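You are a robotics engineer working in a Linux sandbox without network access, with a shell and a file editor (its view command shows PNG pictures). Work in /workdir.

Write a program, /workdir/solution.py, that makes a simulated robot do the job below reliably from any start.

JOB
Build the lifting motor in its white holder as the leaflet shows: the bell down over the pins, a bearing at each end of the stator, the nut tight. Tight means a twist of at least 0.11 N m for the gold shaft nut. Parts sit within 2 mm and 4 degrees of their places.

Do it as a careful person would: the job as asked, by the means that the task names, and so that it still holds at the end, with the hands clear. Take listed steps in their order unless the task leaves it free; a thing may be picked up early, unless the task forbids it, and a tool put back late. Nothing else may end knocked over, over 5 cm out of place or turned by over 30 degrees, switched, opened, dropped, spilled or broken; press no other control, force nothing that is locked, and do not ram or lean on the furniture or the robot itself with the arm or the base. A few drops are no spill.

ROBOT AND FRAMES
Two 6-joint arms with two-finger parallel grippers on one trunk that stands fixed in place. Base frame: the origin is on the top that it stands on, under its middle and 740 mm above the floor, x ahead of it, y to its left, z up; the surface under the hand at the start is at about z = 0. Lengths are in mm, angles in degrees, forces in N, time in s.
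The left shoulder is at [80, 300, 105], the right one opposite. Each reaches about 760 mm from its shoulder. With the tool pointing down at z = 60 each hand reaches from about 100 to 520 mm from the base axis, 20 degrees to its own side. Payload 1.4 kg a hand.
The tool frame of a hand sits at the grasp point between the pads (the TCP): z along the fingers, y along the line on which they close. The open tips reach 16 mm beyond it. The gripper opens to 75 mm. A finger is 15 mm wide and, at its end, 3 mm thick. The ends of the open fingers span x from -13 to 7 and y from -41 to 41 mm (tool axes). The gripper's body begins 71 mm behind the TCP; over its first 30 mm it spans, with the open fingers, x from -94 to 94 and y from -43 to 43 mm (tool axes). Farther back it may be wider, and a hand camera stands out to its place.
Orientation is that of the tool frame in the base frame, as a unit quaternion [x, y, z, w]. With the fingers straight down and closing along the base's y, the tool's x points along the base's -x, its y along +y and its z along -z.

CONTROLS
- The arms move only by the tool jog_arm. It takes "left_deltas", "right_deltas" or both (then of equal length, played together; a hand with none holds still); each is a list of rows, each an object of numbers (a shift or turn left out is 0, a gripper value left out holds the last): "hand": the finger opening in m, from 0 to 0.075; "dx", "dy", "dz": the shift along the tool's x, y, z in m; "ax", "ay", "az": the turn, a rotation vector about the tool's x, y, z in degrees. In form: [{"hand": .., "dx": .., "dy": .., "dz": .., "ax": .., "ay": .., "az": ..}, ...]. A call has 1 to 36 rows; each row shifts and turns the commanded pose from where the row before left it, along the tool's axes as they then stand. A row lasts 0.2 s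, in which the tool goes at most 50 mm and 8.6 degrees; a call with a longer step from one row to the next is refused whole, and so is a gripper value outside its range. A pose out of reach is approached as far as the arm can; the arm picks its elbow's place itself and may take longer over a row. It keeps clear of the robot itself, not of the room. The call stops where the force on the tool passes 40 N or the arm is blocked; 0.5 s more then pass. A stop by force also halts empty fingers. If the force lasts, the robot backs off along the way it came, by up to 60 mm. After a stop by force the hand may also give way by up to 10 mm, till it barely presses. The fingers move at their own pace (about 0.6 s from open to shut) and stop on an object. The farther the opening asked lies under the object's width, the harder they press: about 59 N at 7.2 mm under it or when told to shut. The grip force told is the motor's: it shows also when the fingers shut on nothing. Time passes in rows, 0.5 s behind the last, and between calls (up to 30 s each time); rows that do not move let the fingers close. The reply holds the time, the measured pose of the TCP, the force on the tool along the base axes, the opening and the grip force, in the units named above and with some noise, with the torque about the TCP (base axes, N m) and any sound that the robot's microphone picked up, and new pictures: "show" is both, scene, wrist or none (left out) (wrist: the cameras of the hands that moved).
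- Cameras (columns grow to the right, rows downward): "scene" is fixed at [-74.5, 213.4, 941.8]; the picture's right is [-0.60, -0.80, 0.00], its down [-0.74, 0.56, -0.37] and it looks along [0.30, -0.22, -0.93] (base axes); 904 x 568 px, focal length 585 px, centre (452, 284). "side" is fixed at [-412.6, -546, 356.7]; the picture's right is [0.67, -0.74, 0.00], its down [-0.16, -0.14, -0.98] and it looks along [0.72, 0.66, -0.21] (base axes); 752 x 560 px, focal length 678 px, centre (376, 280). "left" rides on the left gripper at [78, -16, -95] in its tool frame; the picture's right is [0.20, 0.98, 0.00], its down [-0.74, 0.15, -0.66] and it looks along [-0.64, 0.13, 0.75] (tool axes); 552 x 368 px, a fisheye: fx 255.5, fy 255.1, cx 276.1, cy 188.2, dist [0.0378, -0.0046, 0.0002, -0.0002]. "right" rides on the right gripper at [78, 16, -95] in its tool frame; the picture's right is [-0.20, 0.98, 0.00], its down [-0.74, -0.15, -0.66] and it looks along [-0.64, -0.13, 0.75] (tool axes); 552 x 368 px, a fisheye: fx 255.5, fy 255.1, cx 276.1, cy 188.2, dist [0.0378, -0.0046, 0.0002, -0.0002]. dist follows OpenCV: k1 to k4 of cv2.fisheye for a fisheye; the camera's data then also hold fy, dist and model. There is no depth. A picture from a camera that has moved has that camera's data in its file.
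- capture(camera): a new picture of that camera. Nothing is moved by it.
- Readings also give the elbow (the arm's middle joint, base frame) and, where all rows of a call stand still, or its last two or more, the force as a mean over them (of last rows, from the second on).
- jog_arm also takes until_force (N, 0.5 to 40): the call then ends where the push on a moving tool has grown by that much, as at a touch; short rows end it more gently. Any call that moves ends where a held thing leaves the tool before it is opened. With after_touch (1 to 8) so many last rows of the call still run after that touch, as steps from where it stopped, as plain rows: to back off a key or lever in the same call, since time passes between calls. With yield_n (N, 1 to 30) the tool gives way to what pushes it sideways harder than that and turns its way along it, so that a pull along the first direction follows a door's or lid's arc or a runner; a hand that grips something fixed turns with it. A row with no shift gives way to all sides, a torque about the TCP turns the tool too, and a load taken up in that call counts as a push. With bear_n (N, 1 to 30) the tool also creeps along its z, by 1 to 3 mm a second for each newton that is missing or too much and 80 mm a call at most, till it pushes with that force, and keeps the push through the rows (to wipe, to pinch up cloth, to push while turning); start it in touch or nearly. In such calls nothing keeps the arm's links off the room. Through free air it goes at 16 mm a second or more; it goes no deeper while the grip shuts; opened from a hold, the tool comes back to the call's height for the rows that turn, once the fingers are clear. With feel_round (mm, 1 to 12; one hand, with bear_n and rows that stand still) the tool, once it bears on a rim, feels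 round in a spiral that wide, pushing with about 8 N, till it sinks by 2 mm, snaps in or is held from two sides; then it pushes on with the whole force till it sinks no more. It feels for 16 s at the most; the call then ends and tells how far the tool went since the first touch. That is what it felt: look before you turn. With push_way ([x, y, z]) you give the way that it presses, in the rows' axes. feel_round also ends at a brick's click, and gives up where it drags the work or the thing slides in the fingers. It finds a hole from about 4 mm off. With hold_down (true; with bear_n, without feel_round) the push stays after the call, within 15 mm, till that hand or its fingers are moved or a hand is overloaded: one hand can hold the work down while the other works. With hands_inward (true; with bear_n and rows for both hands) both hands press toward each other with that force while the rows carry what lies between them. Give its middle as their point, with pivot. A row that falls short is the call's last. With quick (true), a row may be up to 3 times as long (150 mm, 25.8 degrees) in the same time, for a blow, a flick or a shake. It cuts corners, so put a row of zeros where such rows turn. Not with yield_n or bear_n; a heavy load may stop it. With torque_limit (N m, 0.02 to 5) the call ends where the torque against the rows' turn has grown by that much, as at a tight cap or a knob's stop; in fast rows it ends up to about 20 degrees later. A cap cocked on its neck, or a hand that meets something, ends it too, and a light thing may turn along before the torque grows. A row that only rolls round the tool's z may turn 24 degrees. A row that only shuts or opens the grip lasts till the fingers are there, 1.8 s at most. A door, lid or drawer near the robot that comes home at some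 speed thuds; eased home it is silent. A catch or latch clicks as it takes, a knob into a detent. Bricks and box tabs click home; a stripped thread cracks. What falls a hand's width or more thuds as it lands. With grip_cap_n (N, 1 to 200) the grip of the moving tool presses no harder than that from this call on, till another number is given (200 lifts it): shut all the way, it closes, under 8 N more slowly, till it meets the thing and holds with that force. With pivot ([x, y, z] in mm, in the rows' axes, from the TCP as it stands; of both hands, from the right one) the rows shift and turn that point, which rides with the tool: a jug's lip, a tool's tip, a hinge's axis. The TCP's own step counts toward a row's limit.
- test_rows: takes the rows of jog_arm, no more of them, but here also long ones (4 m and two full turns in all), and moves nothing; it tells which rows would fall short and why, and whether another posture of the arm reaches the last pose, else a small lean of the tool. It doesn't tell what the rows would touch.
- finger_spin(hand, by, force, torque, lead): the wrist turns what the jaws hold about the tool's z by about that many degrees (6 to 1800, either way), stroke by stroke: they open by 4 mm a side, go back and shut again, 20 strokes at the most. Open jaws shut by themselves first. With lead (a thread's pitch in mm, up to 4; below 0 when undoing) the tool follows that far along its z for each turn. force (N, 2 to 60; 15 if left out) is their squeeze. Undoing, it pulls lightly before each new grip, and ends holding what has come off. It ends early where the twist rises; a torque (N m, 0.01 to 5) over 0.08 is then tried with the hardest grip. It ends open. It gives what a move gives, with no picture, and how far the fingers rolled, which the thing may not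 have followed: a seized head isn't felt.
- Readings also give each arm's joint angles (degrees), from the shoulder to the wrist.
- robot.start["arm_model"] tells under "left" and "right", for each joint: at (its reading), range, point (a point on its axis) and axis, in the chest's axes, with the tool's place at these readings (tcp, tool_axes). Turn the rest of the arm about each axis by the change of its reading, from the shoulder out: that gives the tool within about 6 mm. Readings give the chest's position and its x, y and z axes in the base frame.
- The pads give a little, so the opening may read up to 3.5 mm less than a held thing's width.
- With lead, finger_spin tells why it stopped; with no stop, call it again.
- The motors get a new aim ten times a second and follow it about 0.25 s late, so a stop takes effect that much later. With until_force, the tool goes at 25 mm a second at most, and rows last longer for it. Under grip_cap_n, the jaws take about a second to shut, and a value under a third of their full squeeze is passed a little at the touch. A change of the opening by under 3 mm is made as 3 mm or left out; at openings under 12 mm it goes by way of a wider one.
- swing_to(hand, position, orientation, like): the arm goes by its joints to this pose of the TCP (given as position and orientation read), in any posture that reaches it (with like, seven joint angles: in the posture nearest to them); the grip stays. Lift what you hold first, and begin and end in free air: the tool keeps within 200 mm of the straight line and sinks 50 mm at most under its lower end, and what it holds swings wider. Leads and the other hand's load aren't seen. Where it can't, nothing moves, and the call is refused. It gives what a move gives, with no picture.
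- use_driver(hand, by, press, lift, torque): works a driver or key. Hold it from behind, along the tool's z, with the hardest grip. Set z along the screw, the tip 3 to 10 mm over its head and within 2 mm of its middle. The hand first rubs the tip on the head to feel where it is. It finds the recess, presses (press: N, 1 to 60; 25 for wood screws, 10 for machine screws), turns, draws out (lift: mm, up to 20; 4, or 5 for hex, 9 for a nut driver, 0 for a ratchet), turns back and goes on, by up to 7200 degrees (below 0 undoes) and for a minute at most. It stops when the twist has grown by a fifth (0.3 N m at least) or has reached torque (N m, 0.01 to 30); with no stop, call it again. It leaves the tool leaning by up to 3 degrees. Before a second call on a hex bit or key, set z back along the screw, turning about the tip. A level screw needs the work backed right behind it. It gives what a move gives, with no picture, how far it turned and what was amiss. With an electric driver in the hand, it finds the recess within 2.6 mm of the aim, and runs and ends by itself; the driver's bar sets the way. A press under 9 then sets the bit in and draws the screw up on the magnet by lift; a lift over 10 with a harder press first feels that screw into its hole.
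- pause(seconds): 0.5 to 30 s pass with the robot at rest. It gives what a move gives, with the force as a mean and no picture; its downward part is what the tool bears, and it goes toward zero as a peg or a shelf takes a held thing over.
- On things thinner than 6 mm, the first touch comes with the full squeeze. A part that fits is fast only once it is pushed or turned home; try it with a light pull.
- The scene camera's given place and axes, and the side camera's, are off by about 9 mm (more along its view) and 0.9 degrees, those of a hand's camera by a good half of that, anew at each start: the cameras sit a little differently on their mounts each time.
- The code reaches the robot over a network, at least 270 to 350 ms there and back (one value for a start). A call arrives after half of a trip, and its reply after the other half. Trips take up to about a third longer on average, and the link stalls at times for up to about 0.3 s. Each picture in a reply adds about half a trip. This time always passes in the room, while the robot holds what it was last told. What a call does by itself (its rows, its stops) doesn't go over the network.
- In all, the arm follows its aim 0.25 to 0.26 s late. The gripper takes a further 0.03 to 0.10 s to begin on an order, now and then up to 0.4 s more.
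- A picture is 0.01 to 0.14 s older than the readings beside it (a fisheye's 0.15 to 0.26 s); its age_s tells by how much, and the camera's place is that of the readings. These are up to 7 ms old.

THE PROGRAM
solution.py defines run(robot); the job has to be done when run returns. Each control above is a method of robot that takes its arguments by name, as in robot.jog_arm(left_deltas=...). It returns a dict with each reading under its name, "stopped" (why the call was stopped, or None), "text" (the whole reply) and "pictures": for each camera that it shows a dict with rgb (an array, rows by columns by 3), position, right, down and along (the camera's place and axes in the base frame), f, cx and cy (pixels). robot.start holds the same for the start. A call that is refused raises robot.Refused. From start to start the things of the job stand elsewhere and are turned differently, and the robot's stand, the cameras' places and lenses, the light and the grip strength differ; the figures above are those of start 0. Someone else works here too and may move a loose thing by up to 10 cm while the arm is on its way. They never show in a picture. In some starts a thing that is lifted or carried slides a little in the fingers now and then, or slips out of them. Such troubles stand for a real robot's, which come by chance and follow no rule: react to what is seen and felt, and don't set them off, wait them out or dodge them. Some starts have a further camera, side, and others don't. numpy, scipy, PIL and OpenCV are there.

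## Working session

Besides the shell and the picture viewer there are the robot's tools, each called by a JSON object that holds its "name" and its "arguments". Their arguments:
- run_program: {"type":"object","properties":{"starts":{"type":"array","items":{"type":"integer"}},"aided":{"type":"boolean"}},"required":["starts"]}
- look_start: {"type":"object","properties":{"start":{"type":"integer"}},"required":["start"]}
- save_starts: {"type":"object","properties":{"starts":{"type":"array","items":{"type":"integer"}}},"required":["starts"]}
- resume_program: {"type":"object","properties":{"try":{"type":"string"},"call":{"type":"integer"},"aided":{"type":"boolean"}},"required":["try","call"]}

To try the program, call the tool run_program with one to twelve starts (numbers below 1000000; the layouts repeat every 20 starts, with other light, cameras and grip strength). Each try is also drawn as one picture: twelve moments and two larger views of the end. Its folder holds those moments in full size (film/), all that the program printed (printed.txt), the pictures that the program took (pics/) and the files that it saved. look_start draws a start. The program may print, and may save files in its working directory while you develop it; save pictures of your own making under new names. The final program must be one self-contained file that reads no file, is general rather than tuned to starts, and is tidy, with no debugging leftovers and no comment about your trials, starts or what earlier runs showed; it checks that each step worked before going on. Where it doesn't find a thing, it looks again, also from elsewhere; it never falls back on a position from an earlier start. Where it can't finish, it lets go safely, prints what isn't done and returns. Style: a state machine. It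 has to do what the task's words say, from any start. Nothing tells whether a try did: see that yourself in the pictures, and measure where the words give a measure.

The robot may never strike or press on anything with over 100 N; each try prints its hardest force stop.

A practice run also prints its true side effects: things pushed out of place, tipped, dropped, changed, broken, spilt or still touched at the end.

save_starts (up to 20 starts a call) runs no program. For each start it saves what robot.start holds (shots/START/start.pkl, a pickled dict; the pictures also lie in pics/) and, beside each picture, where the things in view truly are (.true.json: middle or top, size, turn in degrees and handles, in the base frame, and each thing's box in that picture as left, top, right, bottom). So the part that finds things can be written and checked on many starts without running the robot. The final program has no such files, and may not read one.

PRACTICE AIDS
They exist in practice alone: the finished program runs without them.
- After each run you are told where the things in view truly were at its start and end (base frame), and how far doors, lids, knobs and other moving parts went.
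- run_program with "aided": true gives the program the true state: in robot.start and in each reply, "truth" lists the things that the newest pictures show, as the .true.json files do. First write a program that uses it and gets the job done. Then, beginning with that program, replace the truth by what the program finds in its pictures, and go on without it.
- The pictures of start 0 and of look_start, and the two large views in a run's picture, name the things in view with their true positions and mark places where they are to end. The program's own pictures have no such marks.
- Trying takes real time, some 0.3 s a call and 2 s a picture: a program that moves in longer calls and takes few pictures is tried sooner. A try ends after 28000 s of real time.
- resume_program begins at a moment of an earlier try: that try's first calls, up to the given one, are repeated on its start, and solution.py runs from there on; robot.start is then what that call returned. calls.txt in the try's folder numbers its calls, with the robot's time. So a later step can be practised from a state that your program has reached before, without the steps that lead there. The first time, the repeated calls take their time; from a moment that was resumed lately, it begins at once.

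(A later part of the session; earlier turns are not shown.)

```bash
cd /workdir && cat src/a_geom.py src/b_mat.py src/c_parts.py
```

```text
from itertools import chain

import cv2
import numpy as np
from scipy.optimize import least_squares
from scipy.spatial.transform import Rotation

UP = np.array([0.0, 0.0, 1.0])


# ---------------------------------------------------------------- geometry

def turn(vector):
    """Rotation matrix of a rotation vector in degrees."""
    return Rotation.from_rotvec(np.radians(vector)).as_matrix()


def turn_of(matrix):
    """Rotation vector, in degrees, of a rotation matrix."""
    return np.degrees(Rotation.from_matrix(matrix).as_rotvec())


def attitude(yaw, lean=0.0):
    """Tool axes: fingers down, camera looking toward yaw, fingers leaning that way."""
    return turn([0, 0, yaw]) @ turn([0, -lean, 0]) @ np.diag([-1.0, 1.0, -1.0])


def heading(vector):
    return float(np.degrees(np.arctan2(vector[1], vector[0])))


def yaw_of(R):
    return heading(np.cross(R[:, 1], UP))


def toward(yaw):
    return np.array([np.cos(np.radians(yaw)), np.sin(np.radians(yaw)), 0.0])


def wrap(angle, period=360.0):
    return (angle + period / 2) % period - period / 2


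def unit(v):
    return v / np.maximum(np.linalg.norm(v, axis=-1, keepdims=True), 1e-9)


def at_height(point, z):
    return np.array([point[0], point[1], z], float)


def apart(a, b):
    """Distance in the plane of the table."""
    return float(np.hypot(a[0] - b[0], a[1] - b[1]))


class View:
    """A picture with its lens and its camera's pose (axes R, place t)."""

    def __init__(self, picture):
        self.rgb = np.asarray(picture["rgb"])
        u, _, v = np.linalg.svd(np.column_stack([picture[k] for k in ("right", "down", "along")]))
        self.R, self.t = u @ v, np.array(picture["position"], float)
        self.focal = np.array([picture["f"], picture.get("fy", picture["f"])])
        self.centre = np.array([picture["cx"] - 0.4, picture["cy"] - 0.15])
        self.dist = picture.get("dist")
        self.grey = np.log(self.rgb.astype(np.float32).mean(2) + 8)
        self.colour = (self.rgb / 140).astype(np.float32)

    def balance(self, pixels):
        """Scales the colours so that these pixels, which show the grey mat, come to 1."""
        shades = sample(self.rgb.astype(np.float32), pixels)
        tint = np.median(shades / (shades.mean(1, keepdims=True) + 1e-6), 0)
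        self.colour = (self.rgb / (tint * np.median(shades.mean(1)))).astype(np.float32)

    def _bend(self, angle):
        k, a = self.dist, angle * angle
        return 1 + a * (k[0] + a * (k[1] + a * (k[2] + a * k[3])))

    def lens(self, x):
        """Pixels of points given in the camera's axes."""
        if self.dist is None:
            return x[..., :2] / np.maximum(x[..., 2:], 1e-3) * self.focal + self.centre
        r = np.hypot(x[..., 0], x[..., 1]) + 1e-12
        angle = np.arctan2(r, x[..., 2])
        return x[..., :2] * (angle * self._bend(angle) / r)[..., None] * self.focal + self.centre

    def project(self, points):
        return self.lens((np.asarray(points, float) - self.t) @ self.R)

    def rays(self, pixels):
        x = (np.asarray(pixels, float) - self.centre) / self.focal
        if self.dist is None:
            return unit(np.concatenate([x, np.ones_like(x[..., :1])], -1)) @ self.R.T
        angle = r = np.linalg.norm(x, axis=-1, keepdims=True) + 1e-12
        for _ in range(6):
            angle = r / self._bend(angle)
        return np.concatenate([x * np.sin(angle) / r, np.cos(angle)], -1) @ self.R.T

    def hit(self, pixels, z):
        """Where the rays of these pixels meet the level z."""
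        rays = self.rays(pixels)
        return self.t + rays * (z - self.t[2]) / np.minimum(rays[..., 2:], -1e-3)

    def inside(self, pixels, margin=5):
        height, width = self.rgb.shape[:2]
        u, v = pixels[..., 0], pixels[..., 1]
        ok = (u > margin) & (u < width - 1 - margin) & (v > margin) & (v < height - 1 - margin)
        if self.dist is not None:
            ok &= np.linalg.norm(pixels - self.centre, axis=-1) < 0.51 * width - margin
        return ok

    def from_above(self, image, middle, half, step, z):
        """The level z as a map; rows run along x and columns along y."""
        xs, ys = (m + np.arange(-h, h + step / 2, step) for m, h in zip(middle, half))
        grid = np.stack(np.broadcast_arrays(xs[:, None], ys[None, :], float(z)), -1)
        return sample(image, self.project(grid)), grid


def sample(image, pixels, kind=cv2.INTER_LINEAR):
    """The image's values at pixels of any array shape."""
    flat = pixels.reshape(-1, 2).astype(np.float32)
    padded = np.resize(flat, (-(-len(flat) // 1024), 1024, 2))
    out = cv2.remap(image, padded, None, kind, borderMode=cv2.BORDER_REPLICATE)
    return out.reshape((-1,) + image.shape[2:])[:len(flat)].reshape(pixels.shape[:-1] + image.shape[2:])


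def profiles(image, pixels, along, reach, half):
    """Cuts across a curve in half-pixel steps, each averaged along the curve."""
    normal = np.stack([-along[:, 1], along[:, 0]], 1)
    steps = np.arange(-reach, reach + 0.01, 0.5)
    slide = np.linspace(-1, 1, 5)[None, :, None] * (along * np.reshape(half, (-1, 1)))[:, None]
    grid = (pixels[:, None] + normal[:, None] * steps[None, :, None])[:, :, None] + slide[:, None]
    return sample(image, grid, cv2.INTER_CUBIC).mean(2), steps, normal


def peaks(response, steps):
    """Place, height and index of each row's highest response."""
    k = np.clip(response.argmax(1), 1, response.shape[1] - 2)
    a, b, c = (response[np.arange(len(k)), k + d] for d in (-1, 0, 1))
    return steps[k] + 0.5 * np.clip(0.5 * (a - c) / np.minimum(a - 2 * b + c, -1e-9), -1, 1), b, k


# ---------------------------------------------------------------- the mat as a ruler
# All places are in the work frame: origin on the table under the holder's middle, axes
# along the mat's lines.

MAT_X = np.array([-54.7, -25, 25, 75, 125, 174.8]) - 0.3
MAT_Y = np.r_[-254.7, -235:316:50] - 1.4
PLATE_HALF, PLATE_TOP = 45.0, 8.0


def mat_lines():
    rows = [(x, y, 0, 0, 1, 0) for x in MAT_X for y in range(-250, 311, 10)]
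    rows += [(x, y, 0, 1, 0, 0) for y in MAT_Y for x in range(-50, 171, 10)]
    rows = np.array([r for r in rows if max(abs(r[0]), abs(r[1])) > PLATE_HALF + 5], float)
    return rows[:, :3], rows[:, 3:]


MAT_POINTS, MAT_WAYS = mat_lines()


def find_lines(view, reach):
    """Points of the mat's lines and where they show, within reach pixels of where expected."""
    pixels = view.project(MAT_POINTS)
    near = np.linalg.norm(MAT_POINTS - view.t, axis=1) < 1.9 * view.focal[0]
    keep = view.inside(pixels) & (near | (view.dist is None))
    points, pixels = MAT_POINTS[keep], pixels[keep]
    if len(points) < 10:
        return points[:0], pixels[:0], pixels[:0]
    along = view.project(points + MAT_WAYS[keep]) - pixels
    half = np.clip(5 * np.linalg.norm(along, axis=1), 2, 9)
    cut, steps, normal = profiles(view.grey, pixels, unit(along), reach + 3, half)
    left, middle, right = cut[:, :-10], cut[:, 5:-5], cut[:, 10:]
    offset, height, k = peaks(middle - (left + right) / 2, steps[5:-5])
    each = np.arange(len(k))
    good = ((height > 0.012) & (np.abs(left - right)[each, k] < 1.2 * height + 0.01)
            & (np.abs(offset) < reach) & (middle[each, k] > np.log(45)))
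    return points[good], (pixels + normal * offset[:, None])[good], normal[good]


def lock_on_mat(view, reaches=(8, 4, 2, 2)):
    """Moves the view's pose onto the mat's lines.

    Returns the count and the share of line points that fit, and the pose's information
    matrix (turn about the work axes in degrees, then shift in mm).
    """
    R0, t0, x = view.R, view.t, np.zeros(6)
    loose = np.array([3.0, 3.0, 3.0, 15.0, 15.0, 15.0])
    for reach in reaches:
        points, seen, normal = find_lines(view, reach)
        if len(points) < 20:
            view.R, view.t = R0, t0
            return 0, 0.0, np.zeros((6, 6))

        def misses(v):
            view.R, view.t = turn(v[:3]) @ R0, t0 + v[3:]
            return np.r_[((view.project(points) - seen) * normal).sum(1), 0.2 * v / loose]

        fit = least_squares(misses, x, loss="cauchy", f_scale=max(0.2, reach / 8), max_nfev=20)
        x = fit.x
        errors = misses(x)[:-6]
    fits = np.abs(errors) < 0.5
    if fits.sum() > 20:
        view.balance(seen[fits] + 3 * normal[fits])
    return int(fits.sum()), float(fits.mean()), fit.jac[:-6].T @ fit.jac[:-6] / 0.3 ** 2


def search_mat(view, pivot, spread, rng):
    """Rough random search for the pose at which the mat's lines lie on bright ridges."""
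    grey = cv2.GaussianBlur(view.grey, (0, 0), 0.8)
    ridges = np.clip(grey - cv2.morphologyEx(grey, cv2.MORPH_OPEN, np.ones((5, 5))), 0, 0.08)
    mean, spread = np.zeros(6), np.array(spread, float)
    for blur in (5, 4, 3, 2.5, 2, 1.5, 1.2, 1):
        score = cv2.GaussianBlur(ridges, (0, 0), blur) - cv2.GaussianBlur(ridges, (0, 0), 3 * blur)
        tries = np.vstack([mean, mean + rng.normal(size=(400, 6)) * spread])
        Q = turn(tries[:, :3])
        places = pivot + Q @ (view.t - pivot) + tries[:, 3:]
        pixels = view.lens((MAT_POINTS[None] - places[:, None]) @ (Q @ view.R))
        order = np.argsort(-(sample(score, pixels) * view.inside(pixels)).sum(1))
        mean, spread = tries[order[:8]].mean(0), 0.7 * tries[order[:20]].std(0) + 0.25 * spread
    Q = turn(mean[:3])
    view.R, view.t = Q @ view.R, pivot + Q @ (view.t - pivot) + mean[3:]


def find_holder(view, middle, half):
    """Place and match of the white square on the darker mat, in the view's present frame."""
    white = view.rgb.min(2).astype(np.float32)
    top, grid = view.from_above(white, middle, (half[0] + 60, half[1] + 60), 2, PLATE_TOP)
    side = np.abs(np.arange(-60, 61, 2))
    square = (np.maximum(side[:, None], side[None, :]) < PLATE_HALF).astype(np.float32)
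    match = cv2.matchTemplate(top, cv2.GaussianBlur(square, (0, 0), 1), cv2.TM_CCOEFF_NORMED)
    row, column = np.unravel_index(match.argmax(), match.shape)
    return at_height(grid[row + 30, column + 30], 0), float(match.max())


def lock_from_holder(view, half, rng):
    """Finds the holder near the work frame's origin, then the mat round it."""
    place, match = find_holder(view, (0, 0), half)
    if match < 0.45:
        return None
    R0, t0, best = view.R, view.t - place, None
    spread = (2.5, 2.5, 2.5, 2, 2, 5) if view.dist is not None else (1, 1, 1, 2, 2, 12)
    for _ in range(4):
        view.R, view.t = R0, t0
        search_mat(view, PLATE_TOP * UP, spread, rng)
        count, share, information = lock_on_mat(view)
        if best is None or count > best[0]:
            best = count, share, information, view.R, view.t
        if share > 0.75:
            break
    view.R, view.t = best[3:]
    on_holder = apart(find_holder(view, (0, 0), (20, 20))[0], (0, 0)) < 8
    return best[2] if best[0] > 80 and best[1] > 0.5 and on_holder else None


# ---------------------------------------------------------------- recognising the parts

BRIGHT, BLUE = np.full(3, 1 / 3), np.array([-0.5, -0.5, 1.0])
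RED, GOLD = np.array([1.0, -0.5, -0.5]), np.array([0.5, 0.5, -1.3])
PALE = np.array([0.0, 0.5, 0.5])
ROUND, FAR, NEAR = (-174, 174), (100, 260), (-70, 70)


class Kind:
    """A round part: its size, how it is gripped and the circles that show on it.

    A circle is (radius, height over the part's foot, the colour that grows outward across
    it, the arc that shows in degrees from the side that faces the camera).
    """

    def __init__(self, name, radius, height, coloured, top, tips, circles):
        self.name, self.radius, self.height = name, radius, height
        self.coloured, self.top, self.tips, self.circles = coloured, top, tips, circles


BELL = Kind("bell", radius=29.0, height=48.0, coloured=4.0, top=24.0, tips=11.0, circles=[
    (29.15, 24.55, -RED, FAR), (28.65, 0.85, -RED, NEAR),
    (26.95, 23.4, RED, ROUND), (25.15, 22.85, PALE, ROUND)])
BEARING = Kind("bearing", radius=11.0, height=7.0, coloured=7.0, top=7.0, tips=1.5, circles=[
    (9.5, 6.83, -BLUE, ROUND), (5.78, 6.83, BLUE, ROUND)])
STATOR = Kind("stator", radius=22.4, height=31.0, coloured=17.0, top=31.0, tips=21.0, circles=[
    (22.4, 31.05, BRIGHT, FAR), (23.28, 14.85, -RED, NEAR), (11.1, 30.1, BRIGHT, ROUND)])
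NUT = Kind("nut", radius=13.3, height=16.0, coloured=9.0, top=16.0, tips=6.0, circles=[
    (13.1, 15.6, -GOLD, FAR), (4.1, 16.0, GOLD, ROUND),
    (13.28, 6.9, -GOLD, (35, 85)), (13.28, 6.9, -GOLD, (-85, -35))])
RING = Kind("holder", radius=36.0, height=15.0, coloured=15.0, top=15.0, tips=0.0, circles=[
    (36.05, 15.03, -BRIGHT, ROUND), (29.2, 13.45, BRIGHT, ROUND)])


class Seen:
    """A part's foot, its axis, and the share of its outline that fits the picture."""

    def __init__(self, kind, foot, axis=UP, quality=0.0):
        self.kind, self.foot, self.axis, self.quality = kind, np.array(foot, float), axis, quality

    def tilt(self):
        return float(np.degrees(np.arccos(np.clip(self.axis[2], -1, 1))))

    def axes(self):
        return tip_over(self.axis)

    def middle(self):
        return self.foot + self.axis * self.kind.top


def tip_over(axis):
    """The shortest turn that takes the vertical to this axis."""
    return turn(unit(np.cross(UP, axis)) * np.degrees(np.arccos(np.clip(axis[2], -1, 1))))


def circle_samples(radius, z, colour, arc, facing, spacing=1.5, middle=(0, 0)):
    count = int(np.clip(np.radians(arc[1] - arc[0]) * radius / spacing, 8, 40))
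    a = np.radians(facing + np.linspace(*arc, count))
    points = np.c_[middle[0] + radius * np.cos(a), middle[1] + radius * np.sin(a), np.full(count, z)]
    return points, np.c_[-np.sin(a), np.cos(a), 0 * a], np.tile(colour, (count, 1))


def outline(view, seen, screws=False):
    """Points, ways and colours of the edges that a part shows to a camera, in its own axes."""
    facing = heading((view.t - seen.foot) @ seen.axes())
    pieces = [circle_samples(*circle, facing) for circle in seen.kind.circles]
    if screws and seen.kind is STATOR:
        first = phase(view, seen, BRIGHT, (16, 17, 18, 19), STATOR.top, 4)[0]
        pieces += [circle_samples(2.6, STATOR.top, -BRIGHT, ROUND, 0, 1.3, 17.5 * toward(first + a))
                   for a in (0, 90, 180, 270)]
    return [np.concatenate(column) for column in zip(*pieces)]


def phase(view, seen, colour, radii, z, count):
    """Direction and strength of a pattern that repeats count times round a part's axis."""
    a = np.radians(np.arange(0, 360, 3))
    ring = np.concatenate([np.c_[r * np.cos(a), r * np.sin(a), 0 * a + z] for r in radii])
    values = sample(view.colour, view.project(seen.foot + ring @ seen.axes().T)) @ colour
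    wave = (values * np.exp(1j * count * np.tile(a, len(radii)))).mean()
    return float(np.degrees(np.angle(wave)) / count), float(abs(wave))


def find_edges(image, pixels, along, colours, reach):
    """Which edge samples show within reach pixels, where they show, and their normals."""
    cut, steps, normal = profiles(image, pixels, along, reach + 0.5, 0.8)
    rise = np.einsum("nsc,nc->ns", cut[:, 2:] - cut[:, :-2], colours)
    offset, height, _ = peaks(rise, steps[1:-1])
    return (height > 0.025) & (np.abs(offset) < reach - 0.3), pixels + normal * offset[:, None], normal


def edge_score(view, pixels, along, colours, blur):
    """How well the picture has these edges; pixels has a leading axis of trial placings."""
    normal = np.stack([-along[..., 1], along[..., 0]], -1)
    image = cv2.GaussianBlur(view.colour, (0, 0), blur)
    rise = sample(image, pixels + blur * normal) - sample(image, pixels - blur * normal)
    return np.clip((rise * colours).sum(-1), -0.1, 0.2).mean(-1)


def slide_to_edges(view, seen, span):
    """Shifts a part, level, by up to span mm to where its outline fits the picture best."""
    points, ways, colours = outline(view, seen)
    points, ways = points @ seen.axes().T, ways @ seen.axes().T
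    foot = seen.foot
    for half, step, blur in ((span, 1.0, 1.5), (1.0, 0.5, 0.8)):
        shifts = np.arange(-np.ceil(half), half + 0.5, step)
        feet = foot + np.stack(np.meshgrid(shifts, shifts, [0.0]), -1).reshape(-1, 3)
        along = unit(view.project(foot + points + 0.1 * ways) - view.project(foot + points))
        foot = feet[edge_score(view, view.project(feet[:, None] + points), along, colours, blur).argmax()]
    return Seen(seen.kind, foot, seen.axis)


def fit_part(view, seen, play, tilt_play, frame=np.eye(3), about=None, reaches=(3, 2, 1.5)):
    """Fits a part's pose to the picture's edges.

    It is expected as about (else as seen), give or take play mm along the frame's axes and
    tilt_play degrees round them.
    """
    about = about or seen
    spread = np.r_[np.broadcast_to(play, 3), np.broadcast_to(tilt_play, 3)]
    start = tip_over(about.axis)

    def pose(x):
        axes = turn(frame @ x[3:]) @ start
        return about.middle() + frame @ x[:3] - axes[:, 2] * seen.kind.top, axes

    x = np.r_[(seen.middle() - about.middle()) @ frame, np.degrees(np.cross(about.axis, seen.axis)) @ frame]
    for stage, reach in enumerate(reaches):
        foot, axes = pose(x)
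        now = Seen(seen.kind, foot, axes[:, 2])
        points, ways, colours = outline(view, now, screws=stage > 0)
        points, ways = (v @ now.axes().T @ axes for v in (points, ways))
        pixels = view.project(foot + points @ axes.T)
        along = unit(view.project(foot + (points + 0.1 * ways) @ axes.T) - pixels)
        found, edges, normal = find_edges(view.colour, pixels, along, colours, reach)
        found &= view.inside(pixels, 3)

        def misses(v):
            foot, axes = pose(v)
            off = ((view.project(foot + points[found] @ axes.T) - edges[found]) * normal[found]).sum(1)
            return np.r_[np.sign(off) * np.sqrt(np.log1p((off / 0.4) ** 2)) * 0.6, v / spread]

        x = least_squares(misses, x, x_scale=np.minimum(spread, 1), max_nfev=12).x
    foot, axes = pose(x)
    off = ((view.project(foot + points @ axes.T) - edges) * normal).sum(1)
    return Seen(seen.kind, foot, axes[:, 2], float((found & (np.abs(off) < 0.7)).mean()))


def colour_mask(colour, kind):
    r, g, b = np.moveaxis(colour, -1, 0)
    if kind is BELL:
        return (r > 1.9 * g) & (r > 1.9 * b) & (r > 0.3)
    if kind is BEARING:
        return (b > 1.3 * r) & (b > 1.2 * g) & (b > 0.4)
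    if kind is NUT:
        return (b < 0.47 * r) & (b < 0.62 * g) & (g > 0.5 * r) & (r > 0.45)
    return colour.mean(-1) < 0.5


def proposals(view, kind, middle, half, level, count):
    """Places, best first, where a patch of the part's colour and size lies alone."""
    reach = int(kind.radius * 1.7 / 1.5) + 3
    distance = 1.5 * np.hypot(*np.mgrid[-reach:reach + 1, -reach:reach + 1])
    disc, patch = distance < kind.radius, (distance < kind.radius / 2).astype(np.uint8)
    around = (distance > kind.radius * 1.25) & (distance < 1.5 * reach)
    mask = 1.0
    for z in (kind.coloured, kind.top):
        colour, grid = view.from_above(view.colour, middle, half, 1.5, level + z)
        shows = colour_mask(colour, kind) & view.inside(view.project(grid), 2)
        mask = mask * cv2.morphologyEx(shows.astype(np.uint8), cv2.MORPH_CLOSE, patch)
    score = cv2.filter2D(mask, -1, disc / disc.sum() - 1.3 * around / around.sum()).astype(np.float32)
    best = (score == cv2.dilate(score, np.ones((reach, reach)))) & (score > 0.15)
    places = []
    for place in grid[best][np.argsort(-score[best])]:
        if len(places) < count and all(apart(place, other) > kind.radius for other in places):
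            places.append(at_height(place, level))
    return places


def find_parts(view, kind, middle, half, level, count=6):
    """Upright parts of a kind that may stand at this level round a place, best first."""
    found = []
    for place in proposals(view, kind, middle, half, level, count):
        guess = Seen(kind, place)
        fits = [fit_part(view, seen, (5, 5, 0.1), 0.3) for seen in (guess, slide_to_edges(view, guess, kind.radius / 3.5))]
        found.append(max(fits, key=lambda seen: seen.quality))
    return sorted(found, key=lambda seen: -seen.quality)


def spoke_angle(view, bell):
    """Direction of one of the bell's six spokes, and how clearly they show."""
    return phase(view, bell, RED, (12, 14, 16, 18, 20), 4.0, 6)


class Leaflet:
    """The slanted sheet behind the holder: its drawings aren't parts, and it is in the way."""

    HALF, LENGTH, SLOPE = 210.0, 310.0, np.radians(59.0)

    def __init__(self, view):
        paper = np.clip((view.colour[..., 2] - 0.9) / 0.4, 0, 1)
        rim = np.array([(0, y, 0) for y in np.linspace(-200, 200, 24)]
                       + [(s, y, 0) for s in np.linspace(10, 200, 9) for y in (-self.HALF, self.HALF)])
        inward = np.where(rim[:, :1] == 0, [1, 0, 0], -np.sign(rim) * [0, 1, 0])
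        slant = turn([0, -np.degrees(self.SLOPE), 0])
        best = np.array([190.0, 0.0, 0.0])
        for spans, steps, blur in (((135, 300, 28), (6, 10, 2), 2.5), ((8, 14, 3), (2, 2, 1), 1.0)):
            image = cv2.GaussianBlur(paper, (0, 0), blur)
            xs, ys, yaws = (b + np.arange(-h, h + 0.1, d) for b, h, d in zip(best, spans, steps))
            feet = np.stack(np.meshgrid(xs, ys, [0.0]), -1).reshape(-1, 1, 3)
            scores = []
            for yaw in yaws:
                inner, outer = (view.project(feet + (rim + way * 3 * blur * inward) @ (turn([0, 0, yaw]) @ slant).T)
                                for way in (1, -1))
                scores.append(((sample(image, inner) - sample(image, outer)) * view.inside(outer)).mean(1))
            k, n = np.unravel_index(np.argmax(scores), np.shape(scores))
            best, self.score = np.r_[feet[n, 0, :2], yaws[k]], float(np.max(scores))
        self.foot, self.axes = at_height(best, 0), turn([0, 0, best[2]]) @ slant

    def distance(self, points):
        """How far points lie from the sheet and its prop."""
        local = (points - self.foot) @ self.axes
        return np.linalg.norm(local - np.clip(local, (0, -self.HALF, -150), (self.LENGTH, self.HALF, 0)), axis=-1)

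    def hides(self, view, point):
        eye, aim = ((p - self.foot) @ self.axes for p in (view.t, point))
        up, across, _ = eye + (aim - eye) * eye[2] / (eye[2] - aim[2])
        return aim[2] < 0 < eye[2] and -5 < up < self.LENGTH + 10 and abs(across) < self.HALF + 5


# ---------------------------------------------------------------- the fingers

TIP = 14.0
# A finger's outline in the tool's axes; y counts outward from its pad.
FINGER_EDGE = np.array([[-17.75, 0, 0], [-4.67, 0, 13.82], [5.89, 0, 13.83],
                        [5.89, 2.77, 13.83], [6.12, 4.68, 2.0]])


def finger_outline(width, side):
    corners = FINGER_EDGE.copy()
    corners[:, 1] = side * (width / 2 + corners[:, 1])
    shares = [np.linspace(0.15, 0.85, 8)] * 2 + [np.array([0.35, 0.5, 0.65]), np.linspace(0.15, 0.85, 8)]
    pieces = [(a + (b - a) * s[:, None], np.tile(side * unit(b - a), (len(s), 1)))
              for a, b, s in zip(corners[:-1], corners[1:], shares)]
    return [np.concatenate(column) for column in zip(*pieces)]


def find_fingers(views, mount, width):
    """The open fingers' edges in a hand camera, from pictures with different backgrounds."""
    view = views[0]
    image = np.mean([v.colour for v in views], 0).astype(np.float32)
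    shifts = np.stack(np.meshgrid(*[np.arange(-30.0, 31)] * 2), -1).reshape(-1, 1, 2)
    blurred = cv2.GaussianBlur(image, (0, 0), 1.2) @ BRIGHT.astype(np.float32)
    found = []
    for side in (-1, 1):
        points, ways = finger_outline(width, side)
        pixels = view.lens((points - mount[1]) @ mount[0])
        along = unit(view.lens((points + 0.1 * ways - mount[1]) @ mount[0]) - pixels)
        step = 1.5 * np.stack([-along[:, 1], along[:, 0]], 1)
        fall = sample(blurred, pixels + shifts - step) - sample(blurred, pixels + shifts + step)
        pixels = pixels + shifts[np.clip(fall, -0.1, 0.4).mean(1).argmax()]
        ok, edges, normal = find_edges(image, pixels, along, np.tile(-BRIGHT, (len(points), 1)), 2.5)
        if ok.mean() < 0.7:
            return None
        found.append((points[ok], edges[ok], normal[ok]))
    return (view.lens, *[np.concatenate(column) for column in zip(*found)])


def finger_misses(fingers, R, t):
    lens, points, edges, normal = fingers
    off = ((lens((points - t) @ R) - edges) * normal).sum(1)
    return np.sign(off) * np.sqrt(np.log1p((off / 0.6) ** 2))
```

```bash
cd /workdir && tail -n +300 runs/015_start0/log.txt; cat src/dev.py src/z_wrap.py build.sh load.py show.py; ls runs/015_start0 | head -20
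```

```text
 608.7 screw 361
   stroke 1089.890255632386 [ 0.44  1.04 71.75] 0.07 [-1.8  5.5  0.4] None
 613.2 regrip 362
   nut [ 0.06  0.26 51.36] [0.45 0.12] 0.6607142857142857 [ 0.61 -0.49 -0.67] True
 621.4 screw 366
   stroke 1198.3037145035985 [-0.44 -0.14 72.32] 0.02 [ 1.4 -4.4  0.9] None
 625.8 regrip 367
   nut [ 0.31  0.36 50.79] [-0.54 -0.09] 0.6071428571428571 [-0.23  0.9  -1.3 ] True
 635.1 screw 372
   stroke 1307.6770629752423 [-0.45 -0.99 72.36] 0.09 [ 1.6 -5.9  2. ] None
 639.5 regrip 373
   nut [ 0.14  0.56 50.8 ] [ 0.17 -0.12] 0.625 [ 1.02  1.26 -0.93] True
 650.0 screw 379
   stroke 1417.3164100374722 [-0.92 -0.25 72.61] 0.06 [ 1.7 -2.7  0.8] None
 654.4 regrip 380
   nut [ 0.26  0.27 50.18] [-0.71  0.89] 0.6428571428571429 [ 0.73  0.15 -2.31] True
 663.8 screw 385
   stroke 1526.475102314222 [ 0.34  0.13 71.01] 0.1 [ 2.4 -4.4  2. ] None
 668.2 regrip 386
   nut [-0.12  0.57 50.13] [ 1.84 -1.66] 0.6607142857142857 [-0.44  0.49 -1.41] True
 676.5 screw 390
   stroke 1634.9462248999698 [-0.28  0.82 69.87] 0.07 [ 0.5 -2.3  2.7] None
 680.9 regrip 391
   nut [ 0.4   0.43 49.32] [-1.71 -0.1 ] 0.6071428571428571 [ 0.98 -1.68 -0.16] True
 690.9 screw 397
   stroke 1744.5807145083584 [-1.22 -0.38 71.31] 0.01 [ 3.4 -7.3  1.7] None
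 695.5 regrip 398
   nut [-0.07  0.67 49.29] [ 0.89 -1.68] 0.5714285714285714 [-0.3  -0.84 -0.99] True
 703.8 screw 402
   stroke 1852.9721577178332 [ 0.26  0.59 69.96] 0.07 [ 1.6 -6.9  2.8] None
 708.8 regrip 403
   nut [ 0.28  0.28 48.57] [-0.64  0.88] 0.5892857142857143 [-0.36 -0.25 -1.1 ] True
 716.9 screw 407
   stroke 1961.405292327698 [-1.    0.35 69.59] 0.07 [ 3.7 -7.9  2. ] None
 721.4 regrip 408
   nut [-0.07  0.04 48.3 ] [0.11 0.12] 0.5892857142857143 [ 0.96 -0.04 -1.98] True
 730.8 screw 413
   stroke 2070.6797387204047 [-0.5  -0.45 69.39] 0.06 [ 0.5 -2.4  1.2] None
 734.8 regrip 414
   nut [-0.06 -0.05 48.01] [0.17 1.37] 0.48214285714285715 [ 1.29 -0.99  0.11] True
 744.1 screw 419
   stroke 2173.8556430170934 [-1.63 -0.22 69.14] -0.01 [-1.1  4.6  0.1] stopped in row 16 (left hand): the torque grew by the amount asked; the commanded pose is now the measured one
 749.1 tighten 420
   twist 0.02 0.07 -110.27008885661958
   twist 0.08 0.07 -111.25552849084929
   twist 0.18 0.07 -111.8296701632617
   twist 0.23 0.07 -112.81562186981876
   twist 0.22 0.07 -114.05485478560172
   twist 0.2 0.07 -115.30035828576118
   twist 0.23 0.07 -116.22418035893794
   twist 0.25 0.07 -117.46272220510939
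 760.3 regrip 428
   nut [ 0.14 -0.02 47.33] [-0.16  0.21] 0.5357142857142857 [-2.13 -0.29 -1.84] True
 771.5 screw 434
   stroke 2184.8372899838832 [ 0.17 -1.73 68.05] -0.1 [ 1.7 -3.3  0.6] stopped in row 2 (left hand): the torque grew by the amount asked; the commanded pose is now the measured one
 772.6 tighten 435
   twist 0.01 0.07 -8.09558149323657
   twist 0.02 0.07 -9.471475699414258
   twist 0.07 0.07 -10.04904461774126
   twist 0.13 0.07 -11.309708859196009
   twist 0.26 0.07 -11.544634893927988
   twist 0.37 0.07 -11.764346554197692
   twist 0.41 0.07 -13.027045577902168
 786.7 check 445
   CHECK [-0.22  0.1  47.57] [0.6 0.5] 0.4642857142857143 -0.1289722160142972
 786.7 clear 445

# ---- development only
import pickle, os, sys, time, traceback
np.set_printoptions(precision=2, suppress=True, linewidth=200)
LOG = open('log.txt', 'w', buffering=1) if os.path.exists('.link') else sys.stdout
KEEP = []
def log(*a): print(*a, file=LOG)
def keep(tag, arm, view, **k):
    KEEP.append(dict(tag=tag, side=arm.side if arm else None, view=dict(view.__dict__, grey=None, colour=None), last={a: b for a, b in arm.link.last.items() if a not in ('pictures', 'text')} if arm else None,
                     origin=arm.link.origin if arm else None, mount=arm.true_mount() if arm else None, nominal=arm.mount if arm else None, **k))
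def dump(): pickle.dump(KEEP, open('keep.pkl', 'wb'))
def truth(link, name):
    T = [t for t in link.robot.start['truth'] if t['name'] == name]
    return [np.array(t['centre']) - true_origin(link.robot.start['truth']) for t in T]
def true_origin(T):
    for t in T:
        if t['name'] == 'spring clamp': return np.array([t['centre'][0] - 297, t['centre'][1] - 499, 0])
        if t['name'] == 'silver thumb nut': return np.array([t['centre'][0] + 30, t['centre'][1] + 535, 0])


_run = run
def run(robot):
    try: _run(robot)
    except Exception: traceback.print_exc(); log(traceback.format_exc())
    dump()
#!/bin/bash
# build.sh dev [extra] | final
cd /workdir
if [ "$1" = final ]; then cat src/[a-y]_*.py | grep -v '#D$' > solution.py; else cat src/[a-y]_*.py src/dev.py src/z_wrap.py $2 > solution.py; fi
python3 -m py_compile solution.py
import glob
for _f in sorted(glob.glob('/workdir/src/[a-y]_*.py'))+['/workdir/src/dev.py']:
    exec(compile(open(_f).read(),_f,'exec'))
import json
def save(n,a): cv2.imwrite('/workdir/pics/'+n,np.ascontiguousarray(a[...,::-1]) if a.ndim==3 else a)
def kept(run):
    K=pickle.load(open(glob.glob(f'/workdir/runs/{run}/keep.pkl')[0],'rb'))
    for k in K:
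        v=View.__new__(View);v.__dict__.update(k['view']);v.grey=np.log(v.rgb.astype(np.float32).mean(2)+8);k['view']=v
        v.colour=(v.rgb/140).astype(np.float32)
        if run.startswith('004') and k['tag']!='scene': v.t=v.t-[.3,1.4,0];v.tool=(v.tool[0],v.tool[1]-[.3,1.4,0])
        R,t=v.R,v.t;lock_on_mat(v,(2,));v.R,v.t=R,t
    return K
def tile(ims,cols):
    h=max(i.shape[0] for i in ims);w=max(i.shape[1] for i in ims);W=np.zeros((h*((len(ims)+cols-1)//cols),w*cols,3),np.uint8)
    for k,i in enumerate(ims):
        if i.ndim==2: i=np.dstack([i]*3)
        W[(k//cols)*h:(k//cols)*h+i.shape[0],(k%cols)*w:(k%cols)*w+i.shape[1]]=i
    return W
def zoom(v,mid,half,sc,curves=(),label=None,gamma=1,img=None):
    u0,v0=mid[0]-half,mid[1]-half;M=np.array([[sc,0,-u0*sc],[0,sc,-v0*sc]],float)
    a=cv2.warpAffine(v.rgb if img is None else img,M,(int(2*half*sc),)*2,flags=cv2.INTER_CUBIC)
    if gamma!=1: a=(255*(a/255.)**gamma).astype(np.uint8)
    cols=[(0,255,0),(0,255,255),(255,0,255),(255,255,0),(255,255,255)]
    for i,c in enumerate(curves):
        for p in (np.reshape(c,(-1,2))-[u0,v0])*sc: cv2.circle(a,(int(p[0]*16),int(p[1]*16)),12,cols[i%5],-1,cv2.LINE_AA,4)
    if label: cv2.putText(a,str(label),(3,14),0,.5,(255,255,0),1,cv2.LINE_AA)
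    return a
def circ(c,r,n=40,R=np.eye(3)):
    a=np.linspace(0,2*np.pi,n,endpoint=False);return np.asarray(c,float)+np.c_[r*np.cos(a),r*np.sin(a),0*a]@R.T
def scenes():
    out=[]
    for d,T,p in pickle.load(open('/workdir/scenes.pkl','rb')):
        v=View.__new__(View);v.__dict__.update(d);out.append((v,T,p))
    return out
from load import *
# show.py run scale cols idx/tags...
K=kept(sys.argv[1]);sc=float(sys.argv[2]);ims=[]
for i,k in enumerate(K):
    if k['tag'] in sys.argv[4:] or str(i) in sys.argv[4:]:
        a=cv2.resize(np.ascontiguousarray(k['view'].rgb[90:330,140:440]),None,fx=sc,fy=sc,interpolation=cv2.INTER_CUBIC);cv2.putText(a,f"{i} {k['tag']}",(3,14),0,.5,(255,255,0),1,cv2.LINE_AA);ims.append(a)
save('m.png',tile(ims,int(sys.argv[3])))
calls.txt
film
film.png
keep.pkl
log.txt
pics
printed.txt
solution.py
```

```bash
cd /workdir && python3 show.py 015_start0 1.3 3 3 4 5 6 7 8 && head -c 1500 runs/015_start0/printed.txt; sed -n 40,48p runs/015_start0/calls.txt | cut -c1-250
```

```text
lower: the bearing doesn't go down past 47 mm
The nut takes a twist of 0.34 N m.
The motor is built and the nut is tight.
40 78.5 s jog_arm
41 81.0 s jog_arm
42 83.7 s jog_arm
43 84.4 s test_rows
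44 87.2 s jog_arm
45 88.8 s jog_arm
46 89.8 s jog_arm
47 90.8 s jog_arm
48 91.8 s jog_arm
```

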